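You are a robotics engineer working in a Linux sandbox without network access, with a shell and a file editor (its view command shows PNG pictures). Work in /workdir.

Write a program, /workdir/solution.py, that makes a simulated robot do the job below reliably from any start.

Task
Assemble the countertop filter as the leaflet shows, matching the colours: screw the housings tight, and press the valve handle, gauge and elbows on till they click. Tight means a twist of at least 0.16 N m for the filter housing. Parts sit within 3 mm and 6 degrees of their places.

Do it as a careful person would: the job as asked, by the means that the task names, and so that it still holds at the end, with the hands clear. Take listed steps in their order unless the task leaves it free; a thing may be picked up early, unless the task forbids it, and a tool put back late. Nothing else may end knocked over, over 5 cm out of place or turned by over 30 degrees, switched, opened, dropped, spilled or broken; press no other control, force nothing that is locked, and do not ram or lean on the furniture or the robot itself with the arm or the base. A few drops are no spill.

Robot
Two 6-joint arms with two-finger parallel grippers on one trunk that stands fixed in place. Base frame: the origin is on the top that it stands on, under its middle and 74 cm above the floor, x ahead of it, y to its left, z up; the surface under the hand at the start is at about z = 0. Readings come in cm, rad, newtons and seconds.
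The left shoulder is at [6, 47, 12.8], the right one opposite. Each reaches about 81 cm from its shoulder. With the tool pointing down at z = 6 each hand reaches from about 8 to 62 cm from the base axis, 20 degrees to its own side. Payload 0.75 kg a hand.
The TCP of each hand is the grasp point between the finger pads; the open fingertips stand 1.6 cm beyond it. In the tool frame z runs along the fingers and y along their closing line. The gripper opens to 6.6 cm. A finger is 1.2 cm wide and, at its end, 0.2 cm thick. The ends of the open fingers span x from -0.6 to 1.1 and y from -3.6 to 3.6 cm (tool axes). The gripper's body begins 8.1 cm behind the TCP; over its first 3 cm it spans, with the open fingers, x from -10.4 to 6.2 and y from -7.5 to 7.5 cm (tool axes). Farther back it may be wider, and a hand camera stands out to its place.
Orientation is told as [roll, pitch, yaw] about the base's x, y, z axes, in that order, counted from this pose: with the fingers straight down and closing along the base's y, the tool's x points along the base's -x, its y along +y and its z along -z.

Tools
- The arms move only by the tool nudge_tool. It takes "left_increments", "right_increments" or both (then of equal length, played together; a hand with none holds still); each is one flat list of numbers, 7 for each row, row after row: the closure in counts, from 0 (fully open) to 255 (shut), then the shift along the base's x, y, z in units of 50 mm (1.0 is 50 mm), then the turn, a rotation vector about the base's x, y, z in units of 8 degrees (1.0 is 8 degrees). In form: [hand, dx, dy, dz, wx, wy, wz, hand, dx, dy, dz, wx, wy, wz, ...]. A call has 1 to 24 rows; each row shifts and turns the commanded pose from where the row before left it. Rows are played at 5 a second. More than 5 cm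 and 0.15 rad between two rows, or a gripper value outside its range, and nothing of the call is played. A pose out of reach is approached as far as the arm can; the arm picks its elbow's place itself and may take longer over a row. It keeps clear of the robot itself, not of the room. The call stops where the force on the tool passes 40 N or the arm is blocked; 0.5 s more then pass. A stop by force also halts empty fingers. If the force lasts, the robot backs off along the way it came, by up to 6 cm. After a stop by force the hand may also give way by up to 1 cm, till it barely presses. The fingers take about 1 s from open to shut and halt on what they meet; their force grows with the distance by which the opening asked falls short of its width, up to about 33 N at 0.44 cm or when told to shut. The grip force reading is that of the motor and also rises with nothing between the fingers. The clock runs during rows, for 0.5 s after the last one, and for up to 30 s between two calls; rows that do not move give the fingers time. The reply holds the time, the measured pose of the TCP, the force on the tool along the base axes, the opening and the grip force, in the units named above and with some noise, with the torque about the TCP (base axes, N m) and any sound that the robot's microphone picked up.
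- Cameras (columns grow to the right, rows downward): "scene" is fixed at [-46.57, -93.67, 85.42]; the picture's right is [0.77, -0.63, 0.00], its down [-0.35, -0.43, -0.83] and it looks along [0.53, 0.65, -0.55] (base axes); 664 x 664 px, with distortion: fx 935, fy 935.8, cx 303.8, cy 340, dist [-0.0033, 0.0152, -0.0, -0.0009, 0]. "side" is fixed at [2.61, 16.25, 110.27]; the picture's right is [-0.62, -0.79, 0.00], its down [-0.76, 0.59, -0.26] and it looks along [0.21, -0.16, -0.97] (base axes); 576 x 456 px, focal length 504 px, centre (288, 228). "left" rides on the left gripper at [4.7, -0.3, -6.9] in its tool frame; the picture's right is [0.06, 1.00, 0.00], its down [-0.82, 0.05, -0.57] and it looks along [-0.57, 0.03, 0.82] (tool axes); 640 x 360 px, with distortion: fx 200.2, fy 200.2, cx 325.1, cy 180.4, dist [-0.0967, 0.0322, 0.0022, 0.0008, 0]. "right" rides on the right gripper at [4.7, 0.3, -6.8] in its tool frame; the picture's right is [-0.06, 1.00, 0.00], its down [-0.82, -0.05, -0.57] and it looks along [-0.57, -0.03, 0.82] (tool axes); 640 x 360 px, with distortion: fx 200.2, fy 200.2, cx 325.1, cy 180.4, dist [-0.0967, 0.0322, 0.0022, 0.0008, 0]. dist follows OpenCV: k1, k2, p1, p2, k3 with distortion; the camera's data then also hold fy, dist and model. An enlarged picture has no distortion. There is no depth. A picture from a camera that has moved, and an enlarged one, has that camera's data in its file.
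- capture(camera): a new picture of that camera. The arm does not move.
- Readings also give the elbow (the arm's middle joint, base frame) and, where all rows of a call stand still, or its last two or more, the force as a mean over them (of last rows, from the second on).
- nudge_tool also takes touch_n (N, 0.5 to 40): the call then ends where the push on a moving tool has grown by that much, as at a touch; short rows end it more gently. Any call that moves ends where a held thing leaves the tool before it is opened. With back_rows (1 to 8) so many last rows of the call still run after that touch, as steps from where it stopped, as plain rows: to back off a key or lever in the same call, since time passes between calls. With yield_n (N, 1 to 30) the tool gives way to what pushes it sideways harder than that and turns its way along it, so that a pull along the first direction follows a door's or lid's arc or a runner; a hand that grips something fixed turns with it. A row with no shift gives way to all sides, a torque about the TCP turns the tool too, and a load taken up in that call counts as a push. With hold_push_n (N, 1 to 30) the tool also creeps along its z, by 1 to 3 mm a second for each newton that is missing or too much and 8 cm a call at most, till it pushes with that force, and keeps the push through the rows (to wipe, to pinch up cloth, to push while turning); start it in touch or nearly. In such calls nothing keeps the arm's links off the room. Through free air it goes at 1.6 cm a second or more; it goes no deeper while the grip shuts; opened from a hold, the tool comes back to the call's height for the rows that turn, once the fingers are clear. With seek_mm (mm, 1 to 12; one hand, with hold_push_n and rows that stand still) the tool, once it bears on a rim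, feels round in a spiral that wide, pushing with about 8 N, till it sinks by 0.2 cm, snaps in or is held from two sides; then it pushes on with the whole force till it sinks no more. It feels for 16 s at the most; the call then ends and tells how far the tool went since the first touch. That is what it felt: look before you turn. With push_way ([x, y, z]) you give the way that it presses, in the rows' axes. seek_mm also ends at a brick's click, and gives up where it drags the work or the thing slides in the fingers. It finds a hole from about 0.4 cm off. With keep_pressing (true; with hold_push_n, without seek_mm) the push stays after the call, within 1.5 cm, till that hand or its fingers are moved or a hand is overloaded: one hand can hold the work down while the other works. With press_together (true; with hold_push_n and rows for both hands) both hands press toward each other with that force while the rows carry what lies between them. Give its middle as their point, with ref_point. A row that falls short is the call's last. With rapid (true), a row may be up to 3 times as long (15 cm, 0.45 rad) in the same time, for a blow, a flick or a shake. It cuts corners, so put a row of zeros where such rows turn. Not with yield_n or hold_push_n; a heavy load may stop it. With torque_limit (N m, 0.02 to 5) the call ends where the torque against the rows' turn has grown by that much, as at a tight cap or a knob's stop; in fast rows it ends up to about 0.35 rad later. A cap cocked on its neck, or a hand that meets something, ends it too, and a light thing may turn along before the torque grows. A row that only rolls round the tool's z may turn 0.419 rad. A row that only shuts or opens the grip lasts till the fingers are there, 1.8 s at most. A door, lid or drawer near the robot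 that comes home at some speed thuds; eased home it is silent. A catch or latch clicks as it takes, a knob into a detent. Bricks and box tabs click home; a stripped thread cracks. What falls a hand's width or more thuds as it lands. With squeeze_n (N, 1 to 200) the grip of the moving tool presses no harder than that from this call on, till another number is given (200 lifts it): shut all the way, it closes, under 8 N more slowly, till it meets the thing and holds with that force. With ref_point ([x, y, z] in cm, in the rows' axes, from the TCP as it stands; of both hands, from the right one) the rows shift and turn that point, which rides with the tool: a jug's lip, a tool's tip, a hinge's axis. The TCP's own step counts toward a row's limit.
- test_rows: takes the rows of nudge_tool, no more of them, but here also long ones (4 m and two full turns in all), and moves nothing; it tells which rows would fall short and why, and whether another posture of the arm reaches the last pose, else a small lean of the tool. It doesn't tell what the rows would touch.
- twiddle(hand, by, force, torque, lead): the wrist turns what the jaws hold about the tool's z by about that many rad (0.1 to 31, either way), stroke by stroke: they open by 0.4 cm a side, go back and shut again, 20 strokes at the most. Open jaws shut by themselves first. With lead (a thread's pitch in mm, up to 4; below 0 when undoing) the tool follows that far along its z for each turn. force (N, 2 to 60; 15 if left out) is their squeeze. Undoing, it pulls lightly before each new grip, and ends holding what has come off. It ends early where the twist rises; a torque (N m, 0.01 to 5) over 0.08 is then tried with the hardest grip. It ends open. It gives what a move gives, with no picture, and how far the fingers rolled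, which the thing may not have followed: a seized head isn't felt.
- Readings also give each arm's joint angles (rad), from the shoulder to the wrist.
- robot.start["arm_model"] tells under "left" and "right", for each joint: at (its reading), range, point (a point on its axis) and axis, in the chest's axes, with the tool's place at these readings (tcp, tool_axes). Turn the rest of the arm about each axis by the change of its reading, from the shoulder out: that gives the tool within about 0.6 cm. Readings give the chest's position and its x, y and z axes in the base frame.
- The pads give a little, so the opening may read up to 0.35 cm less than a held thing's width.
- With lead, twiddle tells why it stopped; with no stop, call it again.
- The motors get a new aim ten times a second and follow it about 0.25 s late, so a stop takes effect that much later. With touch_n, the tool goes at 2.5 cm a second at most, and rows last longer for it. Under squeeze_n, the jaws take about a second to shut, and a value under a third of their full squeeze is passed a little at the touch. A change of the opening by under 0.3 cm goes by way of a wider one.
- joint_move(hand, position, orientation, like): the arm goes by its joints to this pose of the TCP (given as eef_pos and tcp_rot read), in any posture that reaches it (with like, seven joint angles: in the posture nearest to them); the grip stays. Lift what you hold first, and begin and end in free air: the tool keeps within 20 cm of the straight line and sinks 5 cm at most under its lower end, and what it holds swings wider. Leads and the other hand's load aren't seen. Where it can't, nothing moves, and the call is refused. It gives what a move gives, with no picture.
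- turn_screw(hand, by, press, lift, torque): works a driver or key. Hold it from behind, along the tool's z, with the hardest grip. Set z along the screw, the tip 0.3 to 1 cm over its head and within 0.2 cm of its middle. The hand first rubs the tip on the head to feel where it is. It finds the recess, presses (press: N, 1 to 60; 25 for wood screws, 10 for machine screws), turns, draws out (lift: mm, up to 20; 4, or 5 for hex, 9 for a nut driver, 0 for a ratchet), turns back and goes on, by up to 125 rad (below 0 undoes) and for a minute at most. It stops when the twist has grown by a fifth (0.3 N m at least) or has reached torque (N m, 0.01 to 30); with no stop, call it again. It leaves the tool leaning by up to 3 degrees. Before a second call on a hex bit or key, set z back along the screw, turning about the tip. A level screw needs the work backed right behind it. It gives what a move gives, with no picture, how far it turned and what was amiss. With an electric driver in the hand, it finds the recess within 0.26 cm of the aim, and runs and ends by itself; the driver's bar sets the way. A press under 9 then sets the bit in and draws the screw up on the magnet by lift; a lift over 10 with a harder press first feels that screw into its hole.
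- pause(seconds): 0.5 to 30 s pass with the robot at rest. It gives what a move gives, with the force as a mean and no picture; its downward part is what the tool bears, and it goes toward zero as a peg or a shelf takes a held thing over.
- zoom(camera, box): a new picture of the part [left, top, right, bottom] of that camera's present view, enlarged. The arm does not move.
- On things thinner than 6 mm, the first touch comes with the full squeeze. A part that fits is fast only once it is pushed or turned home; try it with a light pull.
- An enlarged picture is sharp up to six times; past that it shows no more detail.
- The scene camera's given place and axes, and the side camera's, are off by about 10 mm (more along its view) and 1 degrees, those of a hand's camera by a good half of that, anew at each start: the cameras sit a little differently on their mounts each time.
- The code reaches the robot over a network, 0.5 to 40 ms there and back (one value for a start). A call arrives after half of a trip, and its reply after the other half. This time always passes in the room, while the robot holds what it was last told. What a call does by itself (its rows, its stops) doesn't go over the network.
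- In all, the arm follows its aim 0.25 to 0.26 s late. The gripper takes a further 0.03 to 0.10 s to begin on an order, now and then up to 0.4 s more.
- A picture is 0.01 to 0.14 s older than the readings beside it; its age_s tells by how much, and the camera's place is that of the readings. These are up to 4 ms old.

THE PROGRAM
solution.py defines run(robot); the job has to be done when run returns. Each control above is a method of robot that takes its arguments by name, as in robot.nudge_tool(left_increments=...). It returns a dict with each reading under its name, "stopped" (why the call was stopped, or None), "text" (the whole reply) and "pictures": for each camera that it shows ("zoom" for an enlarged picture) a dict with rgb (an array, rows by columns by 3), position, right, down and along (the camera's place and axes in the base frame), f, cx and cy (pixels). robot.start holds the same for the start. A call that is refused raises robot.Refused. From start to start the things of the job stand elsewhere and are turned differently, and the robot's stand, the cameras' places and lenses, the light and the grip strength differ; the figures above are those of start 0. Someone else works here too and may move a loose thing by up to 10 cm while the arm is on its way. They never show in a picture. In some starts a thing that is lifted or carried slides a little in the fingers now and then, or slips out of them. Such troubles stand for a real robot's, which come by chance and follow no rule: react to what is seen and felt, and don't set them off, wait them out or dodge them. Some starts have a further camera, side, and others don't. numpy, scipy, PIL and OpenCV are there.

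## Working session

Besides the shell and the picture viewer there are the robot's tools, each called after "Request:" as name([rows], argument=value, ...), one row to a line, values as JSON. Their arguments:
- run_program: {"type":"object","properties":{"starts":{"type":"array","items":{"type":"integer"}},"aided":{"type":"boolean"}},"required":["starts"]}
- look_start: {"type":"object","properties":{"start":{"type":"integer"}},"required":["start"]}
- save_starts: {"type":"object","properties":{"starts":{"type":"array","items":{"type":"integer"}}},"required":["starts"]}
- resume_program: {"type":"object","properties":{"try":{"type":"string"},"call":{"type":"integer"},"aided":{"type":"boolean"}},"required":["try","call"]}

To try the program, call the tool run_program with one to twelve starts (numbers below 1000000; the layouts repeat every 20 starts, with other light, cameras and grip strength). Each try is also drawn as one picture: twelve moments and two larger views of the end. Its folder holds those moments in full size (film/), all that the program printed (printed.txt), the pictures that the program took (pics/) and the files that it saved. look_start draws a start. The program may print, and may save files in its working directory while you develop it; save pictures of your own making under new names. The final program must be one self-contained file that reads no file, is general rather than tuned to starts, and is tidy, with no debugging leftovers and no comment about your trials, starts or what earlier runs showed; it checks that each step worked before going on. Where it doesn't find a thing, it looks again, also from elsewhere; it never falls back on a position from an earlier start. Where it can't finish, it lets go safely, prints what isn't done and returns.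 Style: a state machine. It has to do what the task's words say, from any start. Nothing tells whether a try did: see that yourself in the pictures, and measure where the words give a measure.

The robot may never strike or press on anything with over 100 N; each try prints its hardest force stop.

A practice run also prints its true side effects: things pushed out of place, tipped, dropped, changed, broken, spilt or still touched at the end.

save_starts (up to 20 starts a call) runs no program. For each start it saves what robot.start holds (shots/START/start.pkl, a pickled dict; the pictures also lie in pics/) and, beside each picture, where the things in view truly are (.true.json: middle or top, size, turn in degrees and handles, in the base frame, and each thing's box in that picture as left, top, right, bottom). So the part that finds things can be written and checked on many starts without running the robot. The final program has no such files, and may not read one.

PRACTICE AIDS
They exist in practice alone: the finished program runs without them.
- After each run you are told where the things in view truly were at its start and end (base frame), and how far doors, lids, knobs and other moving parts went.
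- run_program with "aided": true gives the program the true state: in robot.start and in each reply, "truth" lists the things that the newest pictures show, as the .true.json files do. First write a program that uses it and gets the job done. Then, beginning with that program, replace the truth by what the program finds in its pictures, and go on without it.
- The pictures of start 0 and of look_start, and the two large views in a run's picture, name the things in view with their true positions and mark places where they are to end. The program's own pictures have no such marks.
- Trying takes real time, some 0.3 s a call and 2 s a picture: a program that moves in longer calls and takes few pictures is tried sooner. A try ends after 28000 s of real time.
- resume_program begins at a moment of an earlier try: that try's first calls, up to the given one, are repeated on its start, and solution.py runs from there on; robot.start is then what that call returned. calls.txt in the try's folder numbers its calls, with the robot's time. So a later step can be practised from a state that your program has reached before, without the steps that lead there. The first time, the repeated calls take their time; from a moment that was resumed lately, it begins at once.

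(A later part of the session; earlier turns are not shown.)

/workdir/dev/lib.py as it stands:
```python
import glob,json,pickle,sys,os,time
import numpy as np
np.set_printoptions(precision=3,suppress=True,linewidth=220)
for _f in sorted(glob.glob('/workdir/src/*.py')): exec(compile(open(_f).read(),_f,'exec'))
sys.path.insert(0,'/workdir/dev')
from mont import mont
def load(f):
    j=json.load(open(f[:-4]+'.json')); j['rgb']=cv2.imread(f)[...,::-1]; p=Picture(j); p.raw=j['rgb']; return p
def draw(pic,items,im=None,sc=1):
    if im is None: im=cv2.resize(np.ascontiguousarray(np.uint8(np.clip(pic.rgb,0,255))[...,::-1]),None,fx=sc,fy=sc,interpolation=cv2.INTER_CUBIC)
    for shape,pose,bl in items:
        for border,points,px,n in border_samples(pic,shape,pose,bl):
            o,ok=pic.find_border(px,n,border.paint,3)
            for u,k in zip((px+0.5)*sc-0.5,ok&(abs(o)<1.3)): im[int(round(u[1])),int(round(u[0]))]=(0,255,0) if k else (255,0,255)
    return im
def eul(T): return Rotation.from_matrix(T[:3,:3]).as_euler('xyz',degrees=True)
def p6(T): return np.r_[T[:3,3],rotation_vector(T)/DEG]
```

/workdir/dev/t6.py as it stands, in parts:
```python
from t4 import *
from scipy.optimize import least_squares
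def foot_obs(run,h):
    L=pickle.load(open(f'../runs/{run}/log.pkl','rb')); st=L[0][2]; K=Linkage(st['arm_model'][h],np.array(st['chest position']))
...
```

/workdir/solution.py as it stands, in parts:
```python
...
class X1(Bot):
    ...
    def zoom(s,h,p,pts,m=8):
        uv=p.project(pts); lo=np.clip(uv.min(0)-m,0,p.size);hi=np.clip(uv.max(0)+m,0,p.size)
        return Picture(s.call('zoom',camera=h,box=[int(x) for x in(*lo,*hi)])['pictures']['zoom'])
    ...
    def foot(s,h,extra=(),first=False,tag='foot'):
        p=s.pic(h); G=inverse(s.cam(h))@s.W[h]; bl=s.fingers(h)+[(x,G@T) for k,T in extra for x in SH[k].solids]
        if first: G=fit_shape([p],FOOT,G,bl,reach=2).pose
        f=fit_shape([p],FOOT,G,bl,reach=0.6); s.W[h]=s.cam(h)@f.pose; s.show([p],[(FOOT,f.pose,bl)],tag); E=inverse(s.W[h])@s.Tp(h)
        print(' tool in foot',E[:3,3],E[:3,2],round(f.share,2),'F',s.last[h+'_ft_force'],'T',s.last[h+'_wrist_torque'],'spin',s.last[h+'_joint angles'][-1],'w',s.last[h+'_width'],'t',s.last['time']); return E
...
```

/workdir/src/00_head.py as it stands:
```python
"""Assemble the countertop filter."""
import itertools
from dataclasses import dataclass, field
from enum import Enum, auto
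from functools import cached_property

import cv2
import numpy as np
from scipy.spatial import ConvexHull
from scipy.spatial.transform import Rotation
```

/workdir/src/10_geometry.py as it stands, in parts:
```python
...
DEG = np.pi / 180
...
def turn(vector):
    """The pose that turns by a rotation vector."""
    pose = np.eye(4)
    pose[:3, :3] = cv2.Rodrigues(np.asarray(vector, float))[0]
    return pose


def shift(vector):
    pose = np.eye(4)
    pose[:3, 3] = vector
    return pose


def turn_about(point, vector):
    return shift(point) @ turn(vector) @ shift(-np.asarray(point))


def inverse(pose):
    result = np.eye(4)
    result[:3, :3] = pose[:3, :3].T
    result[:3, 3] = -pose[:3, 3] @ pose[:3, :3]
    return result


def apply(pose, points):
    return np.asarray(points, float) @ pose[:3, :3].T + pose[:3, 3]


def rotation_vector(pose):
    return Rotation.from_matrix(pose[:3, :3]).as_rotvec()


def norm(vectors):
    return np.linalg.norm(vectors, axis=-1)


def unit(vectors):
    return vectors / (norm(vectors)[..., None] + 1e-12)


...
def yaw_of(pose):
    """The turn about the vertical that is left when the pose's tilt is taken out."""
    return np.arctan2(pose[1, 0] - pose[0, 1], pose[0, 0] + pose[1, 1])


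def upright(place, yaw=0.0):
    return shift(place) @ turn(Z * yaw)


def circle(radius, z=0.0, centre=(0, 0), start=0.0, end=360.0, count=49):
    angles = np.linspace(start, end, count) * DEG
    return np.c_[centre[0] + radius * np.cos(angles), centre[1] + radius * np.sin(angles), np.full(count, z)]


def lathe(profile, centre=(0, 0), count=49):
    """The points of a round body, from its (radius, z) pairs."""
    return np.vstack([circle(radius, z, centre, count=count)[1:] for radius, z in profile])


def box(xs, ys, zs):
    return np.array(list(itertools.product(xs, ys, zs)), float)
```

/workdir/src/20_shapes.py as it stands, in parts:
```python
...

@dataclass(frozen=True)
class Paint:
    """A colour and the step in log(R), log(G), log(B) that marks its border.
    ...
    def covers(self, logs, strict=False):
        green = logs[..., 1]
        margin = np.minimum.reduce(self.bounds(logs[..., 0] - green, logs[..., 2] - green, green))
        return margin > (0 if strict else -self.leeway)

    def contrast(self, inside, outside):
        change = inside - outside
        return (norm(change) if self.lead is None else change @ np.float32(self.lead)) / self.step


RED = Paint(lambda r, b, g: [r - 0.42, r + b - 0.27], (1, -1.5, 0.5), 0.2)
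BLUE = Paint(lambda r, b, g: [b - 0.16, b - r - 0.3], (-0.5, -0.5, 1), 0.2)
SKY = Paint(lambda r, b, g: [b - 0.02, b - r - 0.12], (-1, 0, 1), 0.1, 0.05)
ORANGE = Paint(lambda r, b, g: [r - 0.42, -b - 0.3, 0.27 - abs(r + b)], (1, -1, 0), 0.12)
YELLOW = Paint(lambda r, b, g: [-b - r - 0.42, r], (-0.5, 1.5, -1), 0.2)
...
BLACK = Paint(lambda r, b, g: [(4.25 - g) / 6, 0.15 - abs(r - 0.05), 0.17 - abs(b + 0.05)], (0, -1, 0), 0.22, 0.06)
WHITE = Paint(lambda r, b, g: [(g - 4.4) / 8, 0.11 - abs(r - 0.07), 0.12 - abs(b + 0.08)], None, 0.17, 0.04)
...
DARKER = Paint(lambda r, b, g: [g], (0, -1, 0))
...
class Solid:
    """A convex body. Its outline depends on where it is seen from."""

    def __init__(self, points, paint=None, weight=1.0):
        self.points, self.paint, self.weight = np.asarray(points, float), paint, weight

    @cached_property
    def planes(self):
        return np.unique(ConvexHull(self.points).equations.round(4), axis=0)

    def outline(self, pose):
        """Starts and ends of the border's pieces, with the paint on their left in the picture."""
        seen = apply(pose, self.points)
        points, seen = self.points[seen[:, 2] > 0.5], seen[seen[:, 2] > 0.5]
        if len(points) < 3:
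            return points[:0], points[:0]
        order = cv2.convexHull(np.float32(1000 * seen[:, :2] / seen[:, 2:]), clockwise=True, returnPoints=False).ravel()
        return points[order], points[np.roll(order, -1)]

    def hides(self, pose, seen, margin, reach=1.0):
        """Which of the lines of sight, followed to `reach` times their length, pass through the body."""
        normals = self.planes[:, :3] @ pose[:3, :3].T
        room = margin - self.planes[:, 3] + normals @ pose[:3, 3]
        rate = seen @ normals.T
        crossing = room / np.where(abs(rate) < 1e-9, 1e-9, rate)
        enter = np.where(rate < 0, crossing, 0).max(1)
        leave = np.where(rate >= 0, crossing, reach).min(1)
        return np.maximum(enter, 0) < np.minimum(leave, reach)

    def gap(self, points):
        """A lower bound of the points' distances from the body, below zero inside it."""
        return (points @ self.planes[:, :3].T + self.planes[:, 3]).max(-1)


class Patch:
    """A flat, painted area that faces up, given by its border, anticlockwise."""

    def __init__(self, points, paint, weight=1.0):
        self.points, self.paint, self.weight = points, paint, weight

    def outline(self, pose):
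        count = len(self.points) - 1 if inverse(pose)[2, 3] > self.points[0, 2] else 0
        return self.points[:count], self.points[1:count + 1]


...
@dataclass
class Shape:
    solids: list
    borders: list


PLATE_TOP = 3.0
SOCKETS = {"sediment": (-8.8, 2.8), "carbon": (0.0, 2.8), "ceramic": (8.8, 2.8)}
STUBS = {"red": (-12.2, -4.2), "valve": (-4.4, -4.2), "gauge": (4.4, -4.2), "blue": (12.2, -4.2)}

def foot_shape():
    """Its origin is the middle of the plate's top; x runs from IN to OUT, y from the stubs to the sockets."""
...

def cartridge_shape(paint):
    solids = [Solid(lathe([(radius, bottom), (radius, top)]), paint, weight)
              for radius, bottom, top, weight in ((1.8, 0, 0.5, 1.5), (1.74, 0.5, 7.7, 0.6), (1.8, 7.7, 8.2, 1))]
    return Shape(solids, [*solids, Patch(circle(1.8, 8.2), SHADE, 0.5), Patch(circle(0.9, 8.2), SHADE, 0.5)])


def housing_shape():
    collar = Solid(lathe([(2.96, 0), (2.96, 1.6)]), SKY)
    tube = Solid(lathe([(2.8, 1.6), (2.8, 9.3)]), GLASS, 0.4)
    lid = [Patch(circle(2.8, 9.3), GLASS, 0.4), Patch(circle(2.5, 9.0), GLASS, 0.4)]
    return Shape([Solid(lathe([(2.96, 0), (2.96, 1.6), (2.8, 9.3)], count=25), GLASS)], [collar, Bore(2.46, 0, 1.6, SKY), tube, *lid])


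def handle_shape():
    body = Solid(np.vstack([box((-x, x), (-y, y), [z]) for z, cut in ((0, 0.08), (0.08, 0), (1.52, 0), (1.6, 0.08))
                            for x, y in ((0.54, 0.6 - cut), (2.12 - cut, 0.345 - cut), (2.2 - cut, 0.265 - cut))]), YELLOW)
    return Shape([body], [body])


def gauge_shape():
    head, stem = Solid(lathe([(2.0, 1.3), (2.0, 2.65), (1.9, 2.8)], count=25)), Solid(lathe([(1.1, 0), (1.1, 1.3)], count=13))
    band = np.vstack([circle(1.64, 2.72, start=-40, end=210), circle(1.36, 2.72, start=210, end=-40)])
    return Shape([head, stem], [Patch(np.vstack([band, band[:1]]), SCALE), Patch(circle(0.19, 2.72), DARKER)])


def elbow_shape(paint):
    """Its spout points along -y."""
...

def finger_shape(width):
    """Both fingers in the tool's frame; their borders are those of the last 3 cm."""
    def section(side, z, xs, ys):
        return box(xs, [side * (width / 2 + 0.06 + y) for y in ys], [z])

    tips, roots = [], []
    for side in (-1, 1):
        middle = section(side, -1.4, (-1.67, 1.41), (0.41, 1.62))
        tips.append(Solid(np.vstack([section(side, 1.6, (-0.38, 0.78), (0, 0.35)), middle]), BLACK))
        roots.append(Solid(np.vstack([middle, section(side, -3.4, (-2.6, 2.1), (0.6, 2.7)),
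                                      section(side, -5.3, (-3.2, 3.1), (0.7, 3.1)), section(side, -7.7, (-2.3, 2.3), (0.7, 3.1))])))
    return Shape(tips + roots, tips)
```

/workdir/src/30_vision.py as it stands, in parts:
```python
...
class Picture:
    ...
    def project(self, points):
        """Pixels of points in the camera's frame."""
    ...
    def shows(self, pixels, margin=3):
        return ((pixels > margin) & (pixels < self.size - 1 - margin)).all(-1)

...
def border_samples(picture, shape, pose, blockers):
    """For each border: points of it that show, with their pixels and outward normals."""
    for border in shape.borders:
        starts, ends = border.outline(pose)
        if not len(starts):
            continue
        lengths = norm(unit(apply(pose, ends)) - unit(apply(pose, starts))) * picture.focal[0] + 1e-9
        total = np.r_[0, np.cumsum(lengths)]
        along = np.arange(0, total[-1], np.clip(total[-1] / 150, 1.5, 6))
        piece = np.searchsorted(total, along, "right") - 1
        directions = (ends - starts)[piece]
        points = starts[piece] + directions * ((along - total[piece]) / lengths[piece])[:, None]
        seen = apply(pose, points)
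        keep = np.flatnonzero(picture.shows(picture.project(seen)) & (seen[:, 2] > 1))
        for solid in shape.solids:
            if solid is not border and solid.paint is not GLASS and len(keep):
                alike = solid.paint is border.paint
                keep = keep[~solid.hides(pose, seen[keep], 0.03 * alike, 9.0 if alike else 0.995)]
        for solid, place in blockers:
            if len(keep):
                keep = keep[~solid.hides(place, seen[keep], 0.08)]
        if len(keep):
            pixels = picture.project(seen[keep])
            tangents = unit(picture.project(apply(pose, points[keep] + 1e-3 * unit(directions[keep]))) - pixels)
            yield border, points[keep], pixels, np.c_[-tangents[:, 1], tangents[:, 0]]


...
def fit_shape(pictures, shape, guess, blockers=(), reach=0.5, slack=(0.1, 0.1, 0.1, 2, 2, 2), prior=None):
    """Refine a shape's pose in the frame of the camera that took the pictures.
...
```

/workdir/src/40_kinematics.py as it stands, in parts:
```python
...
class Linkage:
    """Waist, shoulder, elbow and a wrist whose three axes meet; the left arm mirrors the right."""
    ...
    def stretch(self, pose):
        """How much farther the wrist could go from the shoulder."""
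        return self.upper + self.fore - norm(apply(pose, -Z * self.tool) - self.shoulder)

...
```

View /workdir/v/a.png

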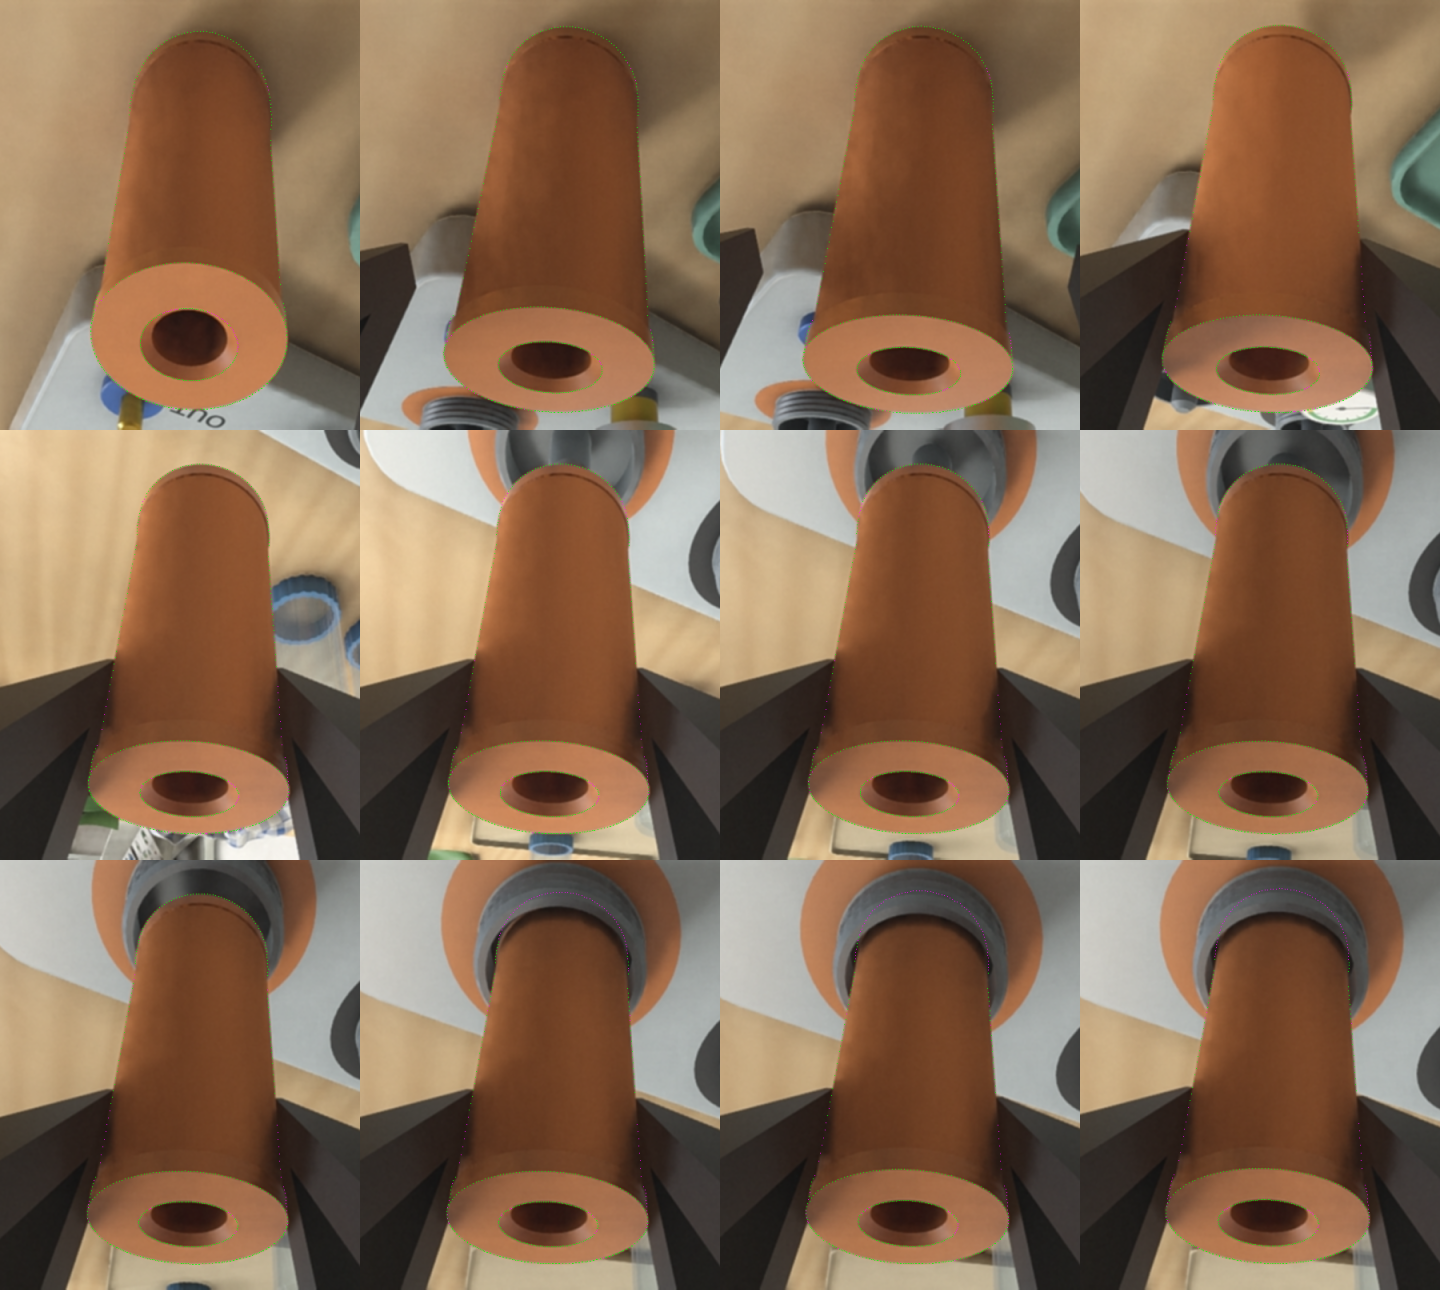

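```bash
cd /workdir && python3 - <<'E'
s=open('src/20_shapes.py').read()
s=s.replace('''    """A flat, painted area that faces up, given by its border, anticlockwise."""

    def __init__(self, points, paint, weight=1.0):
        self.points, self.paint, self.weight = points, paint, weight

    def outline(self, pose):
        count = len(self.points) - 1 if inverse(pose)[2, 3] > self.points[0, 2] else 0
''','''    """A flat, painted area, given by its border, anticlockwise as seen from the side that it faces."""

    def __init__(self, points, paint, weight=1.0):
        self.points, self.paint, self.weight = np.asarray(points, float), paint, weight
        self.facing = np.cross(self.points[:-1], self.points[1:]).sum(0)

    def outline(self, pose):
        count = len(self.points) - 1 if (inverse(pose)[:3, 3] - self.points[0]) @ self.facing > 0 else 0
''')
s=s.replace('''class Shape:
    solids: list
    borders: list
''','''class Shape:
    solids: list
    borders: list

    @cached_property
    def points(self):
        return np.vstack([solid.points for solid in self.solids])
''')
s=s.replace('''    @cached_property
    def planes(self):
        return np.unique(ConvexHull(self.points).equations.round(4), axis=0)
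''','''    @cached_property
    def planes(self):
        """The faces, without those that are nearly parallel to a larger one."""
        hull = ConvexHull(self.points)
        corners = self.points[hull.simplices]
        areas = norm(np.cross(corners[:, 1] - corners[:, 0], corners[:, 2] - corners[:, 0]))
        kept = np.empty((0, 4))
        for plane in hull.equations[np.argsort(-areas)]:
            if (kept[:, :3] @ plane[:3] < 0.97).all():
                kept = np.vstack([kept, plane])
        return kept

    @cached_property
    def middle(self):
        return (self.points.min(0) + self.points.max(0)) / 2

    @cached_property
    def radius(self):
        return norm(self.points - self.middle).max()
''')
s=s.replace('''    return Shape([body], [body])


def gauge''','''    slot = Patch([(x * 0.6, y * 0.3, 0) for x, y in ((-1, -1), (-1, 1), (1, 1), (1, -1), (-1, -1))], DARKER)
    return Shape([body], [body, slot])


def gauge''')
s=s.replace('''def cartridge_shape''','''def leaflet_shape():
    """Its origin is the middle of the lower edge; it leans back toward +x."""
    sheet = [(0, 21, 0), (0, -21, 0), (13.9, -21, 26.3), (13.9, 21, 26.3), (0, 21, 0)]
    return Shape([Solid([*sheet, (19.3, -21, 0), (19.3, 21, 0)])], [Patch(sheet, WHITE)])


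def cartridge_shape''')
s=s.replace("def finger_shape","@lru_cache(maxsize=64)\ndef finger_shape")
s+='''

@lru_cache(maxsize=64)
def hand_points(width):
    """Points all over the fingers, the gripper's body and its cameras, in the tool's frame."""
    def spread(low, high):
        return np.linspace(low, high, int(np.ceil((high - low) / 1.9)) + 1)

    points = [np.linspace(near, far, 4) for solid in finger_shape(width).solids
              for near, far in zip(solid.points, solid.points[4:])]
    points += [(one + other) / 2 for start in (0, 1) for one, other in zip(points[start::4], points[start + 2::4])]
    for extents in (((-2.2, 2.2), (-7.5, 7.5), (-9.6, -7.7)), ((4.3, 6.4), (-1.9, 1.9), (-8.5, -6.6)),
                    ((-10.4, -2.9), (-2.8, 2.8), (-14.2, -10.5)), ((-2.8, 2.8), (-2.8, 2.8), (-15, -13.2))):
        points.append(box(*(spread(*extent) for extent in extents)))
    return np.unique(np.vstack(points).round(2), axis=0)
'''
open('src/20_shapes.py','w').write(s)
s=open('src/00_head.py').read().replace("import cached_property","import cached_property, lru_cache").replace("from scipy.spatial import C","from scipy.optimize import least_squares\nfrom scipy.spatial import C")
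open('src/00_head.py','w').write(s)
s=open('src/10_geometry.py').read()
s=s.replace('''def circle(''','''def level(pose):
    return upright(pose[:3, 3], yaw_of(pose))


def blend(start, end, share):
    """A pose on the straight way from one pose to another."""
    return (shift(share * (end[:3, 3] - start[:3, 3]))
            @ turn_about(start[:3, 3], share * rotation_vector(end @ inverse(start))) @ start)


def circle(''')
open('src/10_geometry.py','w').write(s)
s=open('src/30_vision.py').read()
s=s.replace('''        for solid, place in blockers:
            if len(keep):
                keep = keep[~solid.hides(place, seen[keep], 0.08)]
''','''        for solid, place in blockers:
            if len(keep) and norm(np.cross(unit(seen[keep]), apply(place, solid.middle))).min() < solid.radius:
                keep = keep[~solid.hides(place, seen[keep], 0.08, 9.0 if solid.paint is border.paint else 1.0)]
''')
s=s.replace('''@dataclass
class Fit:''','''def sweep(picture, shape, pose, offsets, gap, blockers=()):
    """Try a pose with each of the shifts, comparing colours `gap` to either side of the borders.

    Returns the share of the borders that show for the best shift, and the shifted pose.
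    """
    shown, expected = np.zeros(len(offsets)), 4.0
    for border, points, _, normals in border_samples(picture, shape, pose, blockers):
        stride = 1 + len(points) // 50
        seen, normals = apply(pose, points[::stride]), normals[::stride]
        pixels = picture.project(seen + offsets[:, None])
        normals = normals * np.maximum(1.5, gap * picture.focal[0] / seen[:, 2:])
        inside, outside = (cv2.remap(picture.logs, np.float32(pixels + way * normals), None, cv2.INTER_LINEAR) for way in (-1, 1))
        evidence = np.clip(border.paint.contrast(inside, outside) / 2, 0, 1) * border.paint.covers(inside)
        shown += border.weight * stride * (evidence * picture.shows(pixels + normals, 0)).sum(1)
        expected += border.weight * stride * len(seen)
    return shown.max() / expected, shift(offsets[shown.argmax()]) @ pose


@dataclass
class Fit:''')
open('src/30_vision.py','w').write(s)
E
cat > src/25_parts.py <<'E'


# ---------------------------------------------------------------------------
# The parts and the steps of the leaflet
# ---------------------------------------------------------------------------

@dataclass(frozen=True)
class Pinch:
    """Where the pads can meet a part. Without a closing line, any line across the part's axis will do."""
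    point: tuple
    width: float
    line: tuple = None
    effort: float = 0.0


@dataclass(eq=False)
class Kind:
    """`mark` is a point that shows the paint, and `period` the turn after which the part is the same again.

    `entry` and `home` are the heights of its underside over the plate as it meets its seat and as it sits.
    `tumbles` are the turns that lead to the other ways in which it can lie.
    """
    shape: Shape
    paint: Paint
    mark: tuple
    pinches: list
    period: float
    entry: float
    home: float
    tumbles: list
    clear_share: float = 0.75

    @cached_property
    def hull(self):
        return Solid(self.shape.points)

    @cached_property
    def height(self):
        return self.shape.points[:, 2].max()

    def resting(self, attitude, place=(0, 0, 0)):
        """The pose with which it lies, so turned, on a point of a level surface."""
        lowest = apply(attitude, self.shape.points)[:, 2].min()
        return shift(place - np.r_[apply(attitude, self.hull.middle)[:2], lowest]) @ attitude


def cartridge(paint):
    return Kind(cartridge_shape(paint), paint, (0, 0, 5.0), [Pinch((0, 0, 6.1), 3.5)], 0, 2.4, 0, [X * np.pi / 2])


def elbow(paint):
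    pinches = [Pinch((0, 0, 1.6), 1.7, (1, 0, 0)), Pinch((0, -0.68, 2.05), 3.05, (0, 1, 0), 2.0)]
    return Kind(elbow_shape(paint), paint, (0, 0, 2.0), pinches, 2 * np.pi, 1.8, 0.5, [Y * np.pi / 2, -Y * np.pi / 2])


HOUSING = Kind(housing_shape(), SKY, (2.7, 0, 1.2), [Pinch((0, 0, 7.0), 5.6)], 0, 8.2, 0, [X * np.pi / 2, X * np.pi], 0.6)
HANDLE = Kind(handle_shape(), YELLOW, (0, 0, 0.8), [Pinch((0, 0, 0.85), 1.2, (0, 1, 0)), Pinch((0, 0, 0.85), 4.4, (1, 0, 0))],
              np.pi, 1.5, 0.5, [X * np.pi / 2, X * np.pi])
GAUGE = Kind(gauge_shape(), WHITE, (0, 0, 2.7), [Pinch((0, 0, 1.9), 4.0)], 2 * np.pi, 1.7, 0.5, [])
CARTRIDGES = {"sediment": cartridge(WHITE), "carbon": cartridge(BLACK), "ceramic": cartridge(ORANGE)}
ELBOWS = {"red": elbow(RED), "blue": elbow(BLUE)}
FOOT, LEAFLET = foot_shape(), leaflet_shape()
THREAD_LENGTH, THREAD_PITCH = 0.9, 0.3


@dataclass(eq=False)
class Part:
    """A loose part; it has no pose while it isn't known where it is."""
    kind: Kind
    pose: np.ndarray = None


@dataclass(eq=False)
class Job:
    """A seat on the foot. It is `filled` once its part is on it, and `done` once that part is fast and checked."""
    step: int
    name: str
    kind: Kind
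    place: tuple
    filled: bool = False
    done: bool = False
    setbacks: int = 0

    def seat(self, height):
        return shift([*self.place, height])


def list_jobs():
    return [*(Job(2, f"{name} cartridge", kind, SOCKETS[name]) for name, kind in CARTRIDGES.items()),
            *(Job(3, f"housing of the {name} cartridge", HOUSING, place) for name, place in SOCKETS.items()),
            Job(4, "valve handle", HANDLE, STUBS["valve"]),
            Job(5, "gauge", GAUGE, STUBS["gauge"]),
            *(Job(6, f"{name} elbow", kind, STUBS[name]) for name, kind in ELBOWS.items())]
E
cat > src/50_arm.py <<'E'


# ---------------------------------------------------------------------------
# One arm with its gripper and camera
# ---------------------------------------------------------------------------

FULL_WIDTH = 6.6
PAD = np.array([0.15, 0, 1.3])
JOINT_SPRINGS = np.array([43, 200, 190, 50, 37, 15])
ERROR_SPREAD = np.r_[[0.03] * 6, 0.01, 0.01, [0.008] * 3, [0.12] * 3]
ROOM_FRONT, ROOM_LEFT = 66.0, 61.0


class Setback(Exception):
    """A step didn't work."""


class Halted(Setback):
    """A move ended early."""


def tool_pose(pad, yaw, lean=0.0):
    """The pose with the pads at a point; a lean above zero swings the fingers away from the camera's side."""
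    return upright(pad, yaw) @ turn(-Y * lean) @ POINT_DOWN @ shift(-PAD)


class Arm:
    """Poses are true ones: `errors` holds the joints' offsets, their sag and the tool's offset from the readings."""

    def __init__(self, robot, side):
        self.robot, self.side = robot, side
        self.linkage = Linkage(robot.start["arm_model"][side], np.array(robot.start["chest position"]))
        self.errors = np.zeros(len(ERROR_SPREAD))
        self.closure, self.heard = 0.0, ""
        self.take_readings(robot.start)
        self.aim = self.joints
        self.lens = Picture(robot.start["pictures"][side])
        self.mount = self.given_mount = inverse(self.lens.pose) @ self.linkage.pose(self.joints)

    def take_readings(self, reply):
        self.width = float(reply[f"{self.side}_width"])
        self.force, self.torque = np.array(reply[f"{self.side}_ft_force"]), np.array(reply[f"{self.side}_wrist_torque"])
        attitude = turn(Rotation.from_euler("xyz", reply[f"{self.side}_tcp_rot"]).as_rotvec())
        self.joints = self.linkage.joints(shift(reply[f"{self.side}_eef_pos"]) @ attitude @ POINT_DOWN)
        self.heard += str(reply.get("heard", ""))

    def drift(self, joints, errors):
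        fore = np.cos(joints[1] + joints[2] - np.pi / 2)
        return errors[:6] + [0, errors[6] * (np.sin(joints[1] + self.linkage.crook) + fore), errors[7] * fore, 0, 0, 0]

    def pose_at(self, joints, errors=None):
        errors = self.errors if errors is None else errors
        return self.linkage.pose(joints + self.drift(joints, errors)) @ shift(errors[11:]) @ turn(errors[8:11])

    def joints_for(self, pose):
        joints = self.linkage.joints(pose @ turn(-self.errors[8:11]) @ shift(-self.errors[11:]))
        return joints - self.drift(joints, self.errors)

    @property
    def pose(self):
        return self.pose_at(self.joints)

    @property
    def camera(self):
        return self.pose @ inverse(self.mount)

    def reaches(self, pose, spare=0.5):
        """Whether the joints have room to spare at a pose, with the back of the upper arm off the wall."""
        if self.linkage.stretch(pose) < spare:
            return False
        joints = self.joints_for(pose)
        margins = np.array([0.3, 0.04, 0.05, 0.8, 0.06, 0.2])
        back = self.linkage.shoulder[1] + self.linkage.upper * np.sin(joints[1]) * np.sin(joints[0])
        return bool((joints > self.linkage.limits[:, 0] + margins).all() and (joints < self.linkage.limits[:, 1] - margins).all()
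                    and joints[4] > 0.3 and back < ROOM_LEFT - 2.5)

    def eased(self, pose, pivot=PAD, spare=0.5):
        """The pose, leant about a point of the tool as little as brings it within reach, or None."""
        across = unit(np.cross(Z, pose[:3, 3] - self.linkage.shoulder))
        for lean in sorted(np.arange(-30, 31) * 1.5 * DEG, key=abs):
            leant = turn_about(apply(pose, pivot), across * lean) @ pose
            if self.reaches(leant, spare):
                return leant
        return None

    def station(self, radius, heading, height, lean=0.0):
        """A pose that faces away from the shoulder; the heading counts toward the other arm."""
        heading *= -np.sign(self.linkage.shoulder[1])
        place = self.linkage.shoulder[:2] + radius * np.array([np.cos(heading), np.sin(heading)])
        return tool_pose([*place, height], heading, lean)

    def play(self, aims, **options):
        for first in range(0, len(aims), 24):
            batch, rows = aims[first:first + 24], []
            for before, after in itertools.pairwise(map(self.linkage.pose, [self.aim, *batch])):
                rows += [self.closure, *(after - before)[:3, 3] / 5, *rotation_vector(after @ inverse(before)) / (8 * DEG)]
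            reply = self.robot.nudge_tool(**{f"{self.side}_increments": [float(value) for value in rows]}, **options)
            self.take_readings(reply)
            self.aim = batch[-1]
            if reply["stopped"] or "out of reach" in reply["text"]:
                self.aim = self.joints
                raise Halted(reply["stopped"] or "a pose was out of reach")

    def follow(self, aims, step, **options):
        """Pass through closely spaced aims, by `step` cm a row at most, and slowly near both ends."""
        aims = np.array([self.aim, *aims])
        pairs = list(itertools.pairwise(map(self.linkage.pose, aims)))
        lengths = np.array([norm((after - before)[:3, 3]) for before, after in pairs])
        angles = np.array([norm(rotation_vector(after @ inverse(before))) for before, after in pairs])
        covered = np.cumsum(lengths) - lengths / 2
        steps = np.minimum(step, 0.7 + 0.5 * np.minimum(covered, lengths.sum() - covered))
        rows = np.r_[0, np.cumsum(np.maximum(lengths / steps, angles / 0.13) + 1e-6)]
        times = np.linspace(0, rows[-1], int(np.ceil(rows[-1])) + 1)[1:]
        self.play([*np.array([np.interp(times, rows, values) for values in aims.T]).T, aims[-1]], **options)

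    def move_along(self, poses, step=0.6, **options):
        """Move through poses, keeping the lead that the aim has over the joints."""
        lead = self.aim - self.joints
        self.follow([self.joints_for(pose) + lead for pose in poses], step, **options)

    def move(self, goal, step=0.6):
        start = self.pose
        self.move_along([blend(start, goal, share) for share in np.linspace(0, 1, 13)[1:]], step)

    def steer(self, goal, point):
        """Move toward a pose so that a point of the tool gets where the pose has it.

        Small sideways errors are left to the wrist, whose joints stick the least.
        """
        pose, target = self.pose, apply(goal, point)
        twist = rotation_vector(goal @ inverse(pose))
        if norm((target - apply(pose, point))[:2]) < 0.4 and norm(twist[:2]) < 1.5 * DEG:
            pose = turn_about(apply(pose, point), Z * twist[2]) @ pose
            wrist, here = apply(pose, -Z * self.linkage.tool), apply(pose, point)
            goal = turn_about(wrist, np.cross(Z, target - here) / (here - wrist)[2]) @ pose
            goal = shift(target - apply(goal, point)) @ goal
        self.move(goal)

    def yielding(self, force):
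        """How far the joints give way under a push of the tool straight down."""
        heights = [apply(self.linkage.pose(self.joints + change), PAD)[2] for change in 1e-4 * np.eye(7, 6)]
        return -force * (np.array(heights[:6]) - heights[6]) / 1e-2 / JOINT_SPRINGS

    def set_opening(self, width):
        """The opening that the next move brings about."""
        self.closure = np.clip(255 * (1 - width / FULL_WIDTH), 0, 255)

    def grip(self, width, squeeze=200):
        self.set_opening(width)
        self.play([self.aim] * 3, squeeze_n=squeeze)

    def look(self, points=None):
        """A picture from the hand's camera: the whole view, or an enlargement of some points in the room."""
        if points is None:
            picture = Picture(self.robot.capture(camera=self.side)["pictures"][self.side])
        else:
            pixels, size = self.lens.project(apply(inverse(self.camera), points)), self.lens.size
            half = size * np.clip(((np.ptp(pixels, axis=0) + 24) / size).max(), 1 / 6, 0.9) / 2
            middle = np.clip((pixels.min(0) + pixels.max(0)) / 2, half, size - half)
            corners = [int(value) for value in (*(middle - half), *(middle + half))]
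            picture = Picture(self.robot.zoom(camera=self.side, box=corners)["pictures"]["zoom"])
        self.joints = self.linkage.joints(picture.pose @ self.given_mount)
        return picture

    def fingers(self):
        """The fingers as blockers of the camera's view."""
        return [(solid, self.mount) for solid in finger_shape(round(self.width, 1)).solids]

    def find_mount(self, picture):
        """Find how the camera sits on the hand from the fingertips in its picture; tell whether they showed."""
        shape, steps = finger_shape(round(self.width, 1)), np.arange(-2.4, 2.5, 0.2)
        guess = sweep(picture, shape, self.given_mount, box(steps, steps, steps), 0.12)[1]
        fit = fit_shape([picture], shape, guess, reach=0.3, slack=(0.008, 0.008, 0.008, 1, 1, 1))
        if fit.share > 0.65:
            self.mount = fit.pose
        return fit.share > 0.65
E
cat > src/60_room.py <<'E'


# ---------------------------------------------------------------------------
# What stands where, and ways through it
# ---------------------------------------------------------------------------

TRUNK = [Solid(lathe([(5.3, 0), (5.3, 6), (3.5, 12)], count=17)),
         Solid(np.vstack([circle(3.5, 8, count=13), circle(3.5, 70, (-14, 0), count=13)]))]
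ARM_BASE = [Solid(lathe([(9.3, 0), (9.3, 13), (6.5, 17)], count=17)), Solid(lathe([(11.5, 0), (11.5, 1.5)], count=17))]
HAND = Solid(hand_points(FULL_WIDTH))


class Room:
    def __init__(self, arms, jobs):
        self.arms, self.jobs = arms, jobs
        self.parts = [Part(job.kind) for job in jobs]
        self.foot = self.leaflet = None

    def fixtures(self):
        things = [(solid, np.eye(4)) for solid in TRUNK]
        things += [(solid, shift([*arm.linkage.shoulder[:2], 0])) for arm in self.arms for solid in ARM_BASE]
        if self.leaflet is not None:
            things.append((LEAFLET.solids[0], self.leaflet))
        return things

    def loose(self, without=None):
        return [(part.kind.hull, part.pose) for part in self.parts if part is not without and part.pose is not None]

    def mounted(self, foot, without=None):
        return [(job.kind.hull, foot @ job.seat(job.kind.home)) for job in self.jobs
                if job.filled and not (without and job.place == without.place)]

    def obstacles(self, arm, part=None, job=None):
        """All that an arm's hand must keep off, but for a part and a seat that it works on."""
        things = self.fixtures() + self.loose(part) + [(HAND, parking(other)) for other in self.arms if other is not arm]
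        if self.foot is not None:
            things += [(solid, self.foot) for solid in (FOOT.borders[0], *FOOT.solids)
                       if job is None or (norm(solid.middle[:2] - job.place) > 1 and solid in FOOT.solids)]
            things += self.mounted(self.foot, job)
        return Obstacles(things)


class Obstacles:
    def __init__(self, things):
        self.things = [(solid, inverse(pose)) for solid, pose in things]
        corners = [apply(pose, solid.points) for solid, pose in things]
        self.low, self.high = np.array([points.min(0) for points in corners]), np.array([points.max(0) for points in corners])

    def clearance(self, points, enough=3.0):
        low, high = points.min(0), points.max(0)
        gap = min(enough, ROOM_FRONT - high[0], ROOM_LEFT - high[1])
        for index in np.flatnonzero(((self.low < high + enough) & (self.high > low - enough)).all(1)):
            solid, to_solid = self.things[index]
            gap = min(gap, solid.gap(apply(to_solid, points)).min())
        return gap


def parking(arm):
    return arm.station(30, 5 * DEG, 27)


def ascent(arm, pose, height, pivot):
    """The joints on the way straight up from a pose to a height, leaning where the reach asks for it."""
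    rises = np.linspace(0, max(height - pose[2, 3], 0), 12)
    poses = [pose, *(arm.eased(shift(Z * rise) @ pose, pivot, 0.4 + 0.05 * rise) for rise in rises[1:])]
    return None if poses[-1] is None else [arm.joints_for(each) for each in poses if each is not None]


def travel(arm, goal, obstacles, load=None, lowest=4.0):
    """Go up, across and down to a pose. `load` holds the points of a held part, in the tool's frame."""
    points = hand_points(FULL_WIDTH) if load is None else np.vstack([hand_points(round(arm.width, 1)), load])
    pivot = PAD if load is None else load[apply(goal, load)[:, 2].argmin()]
    hang = max(pose[2, 3] - apply(pose, points)[:, 2].min() for pose in (arm.pose, goal))
    best_gap, best = -np.inf, None
    for height in np.arange(lowest + hang, 38, 2.5):
        up, down = ascent(arm, arm.pose, height, pivot), ascent(arm, goal, height, pivot)
        if up is None or down is None:
            continue
        across = np.linspace(up[-1], down[-1], 8 + int(30 * abs(up[-1] - down[-1]).max()))
        swept = [apply(arm.pose_at(joints), points) for joints in across]
        gap = min(min(obstacles.clearance(each), each[:, 2].min() - lowest + 3) for each in swept)
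        if gap > best_gap + 0.1:
            best_gap, best = gap, np.array([*up, *across, *down[::-1]])
        if gap > 2.2:
            break
    if best_gap < 0.3:
        raise Setback("there is no clear way")
    arm.follow(best + np.linspace(1, 0, len(best))[:, None] * (arm.aim - arm.joints), 3.5)
E
cat > dev/build.sh <<'E'
#!/bin/sh
# usage: build.sh [epilogue files]
cd /workdir && cat src/*.py "$@" > solution.py && python3 -m py_compile solution.py
E
cat > dev/e_survey.py <<'E'


def run(robot):
    import pickle,time
    arms=[Arm(robot,s) for s in('left','right')]; room=Room(arms,list_jobs()); out=[]
    for a in arms: travel(a,parking(a),room.obstacles(a),lowest=18)
    for a in arms:
        for r,hd,z,l in((26,15,28,-15),(41,10,28,0),(41,45,28,0),(41,76,28,0),(26,62,28,-15)):
            t=time.time(); travel(a,a.station(r,hd*DEG,z,l*DEG),room.obstacles(a),lowest=18); p=a.look(); print(a.side,a.find_mount(p),(inverse(a.given_mount)@a.mount)[:3,3].round(2),(1000*(a.aim-a.joints)).round(),round(time.time()-t,1))
        travel(a,parking(a),room.obstacles(a),lowest=18)
E
chmod +x dev/build.sh; dev/build.sh dev/e_survey.py
```

```text
(no output)
```

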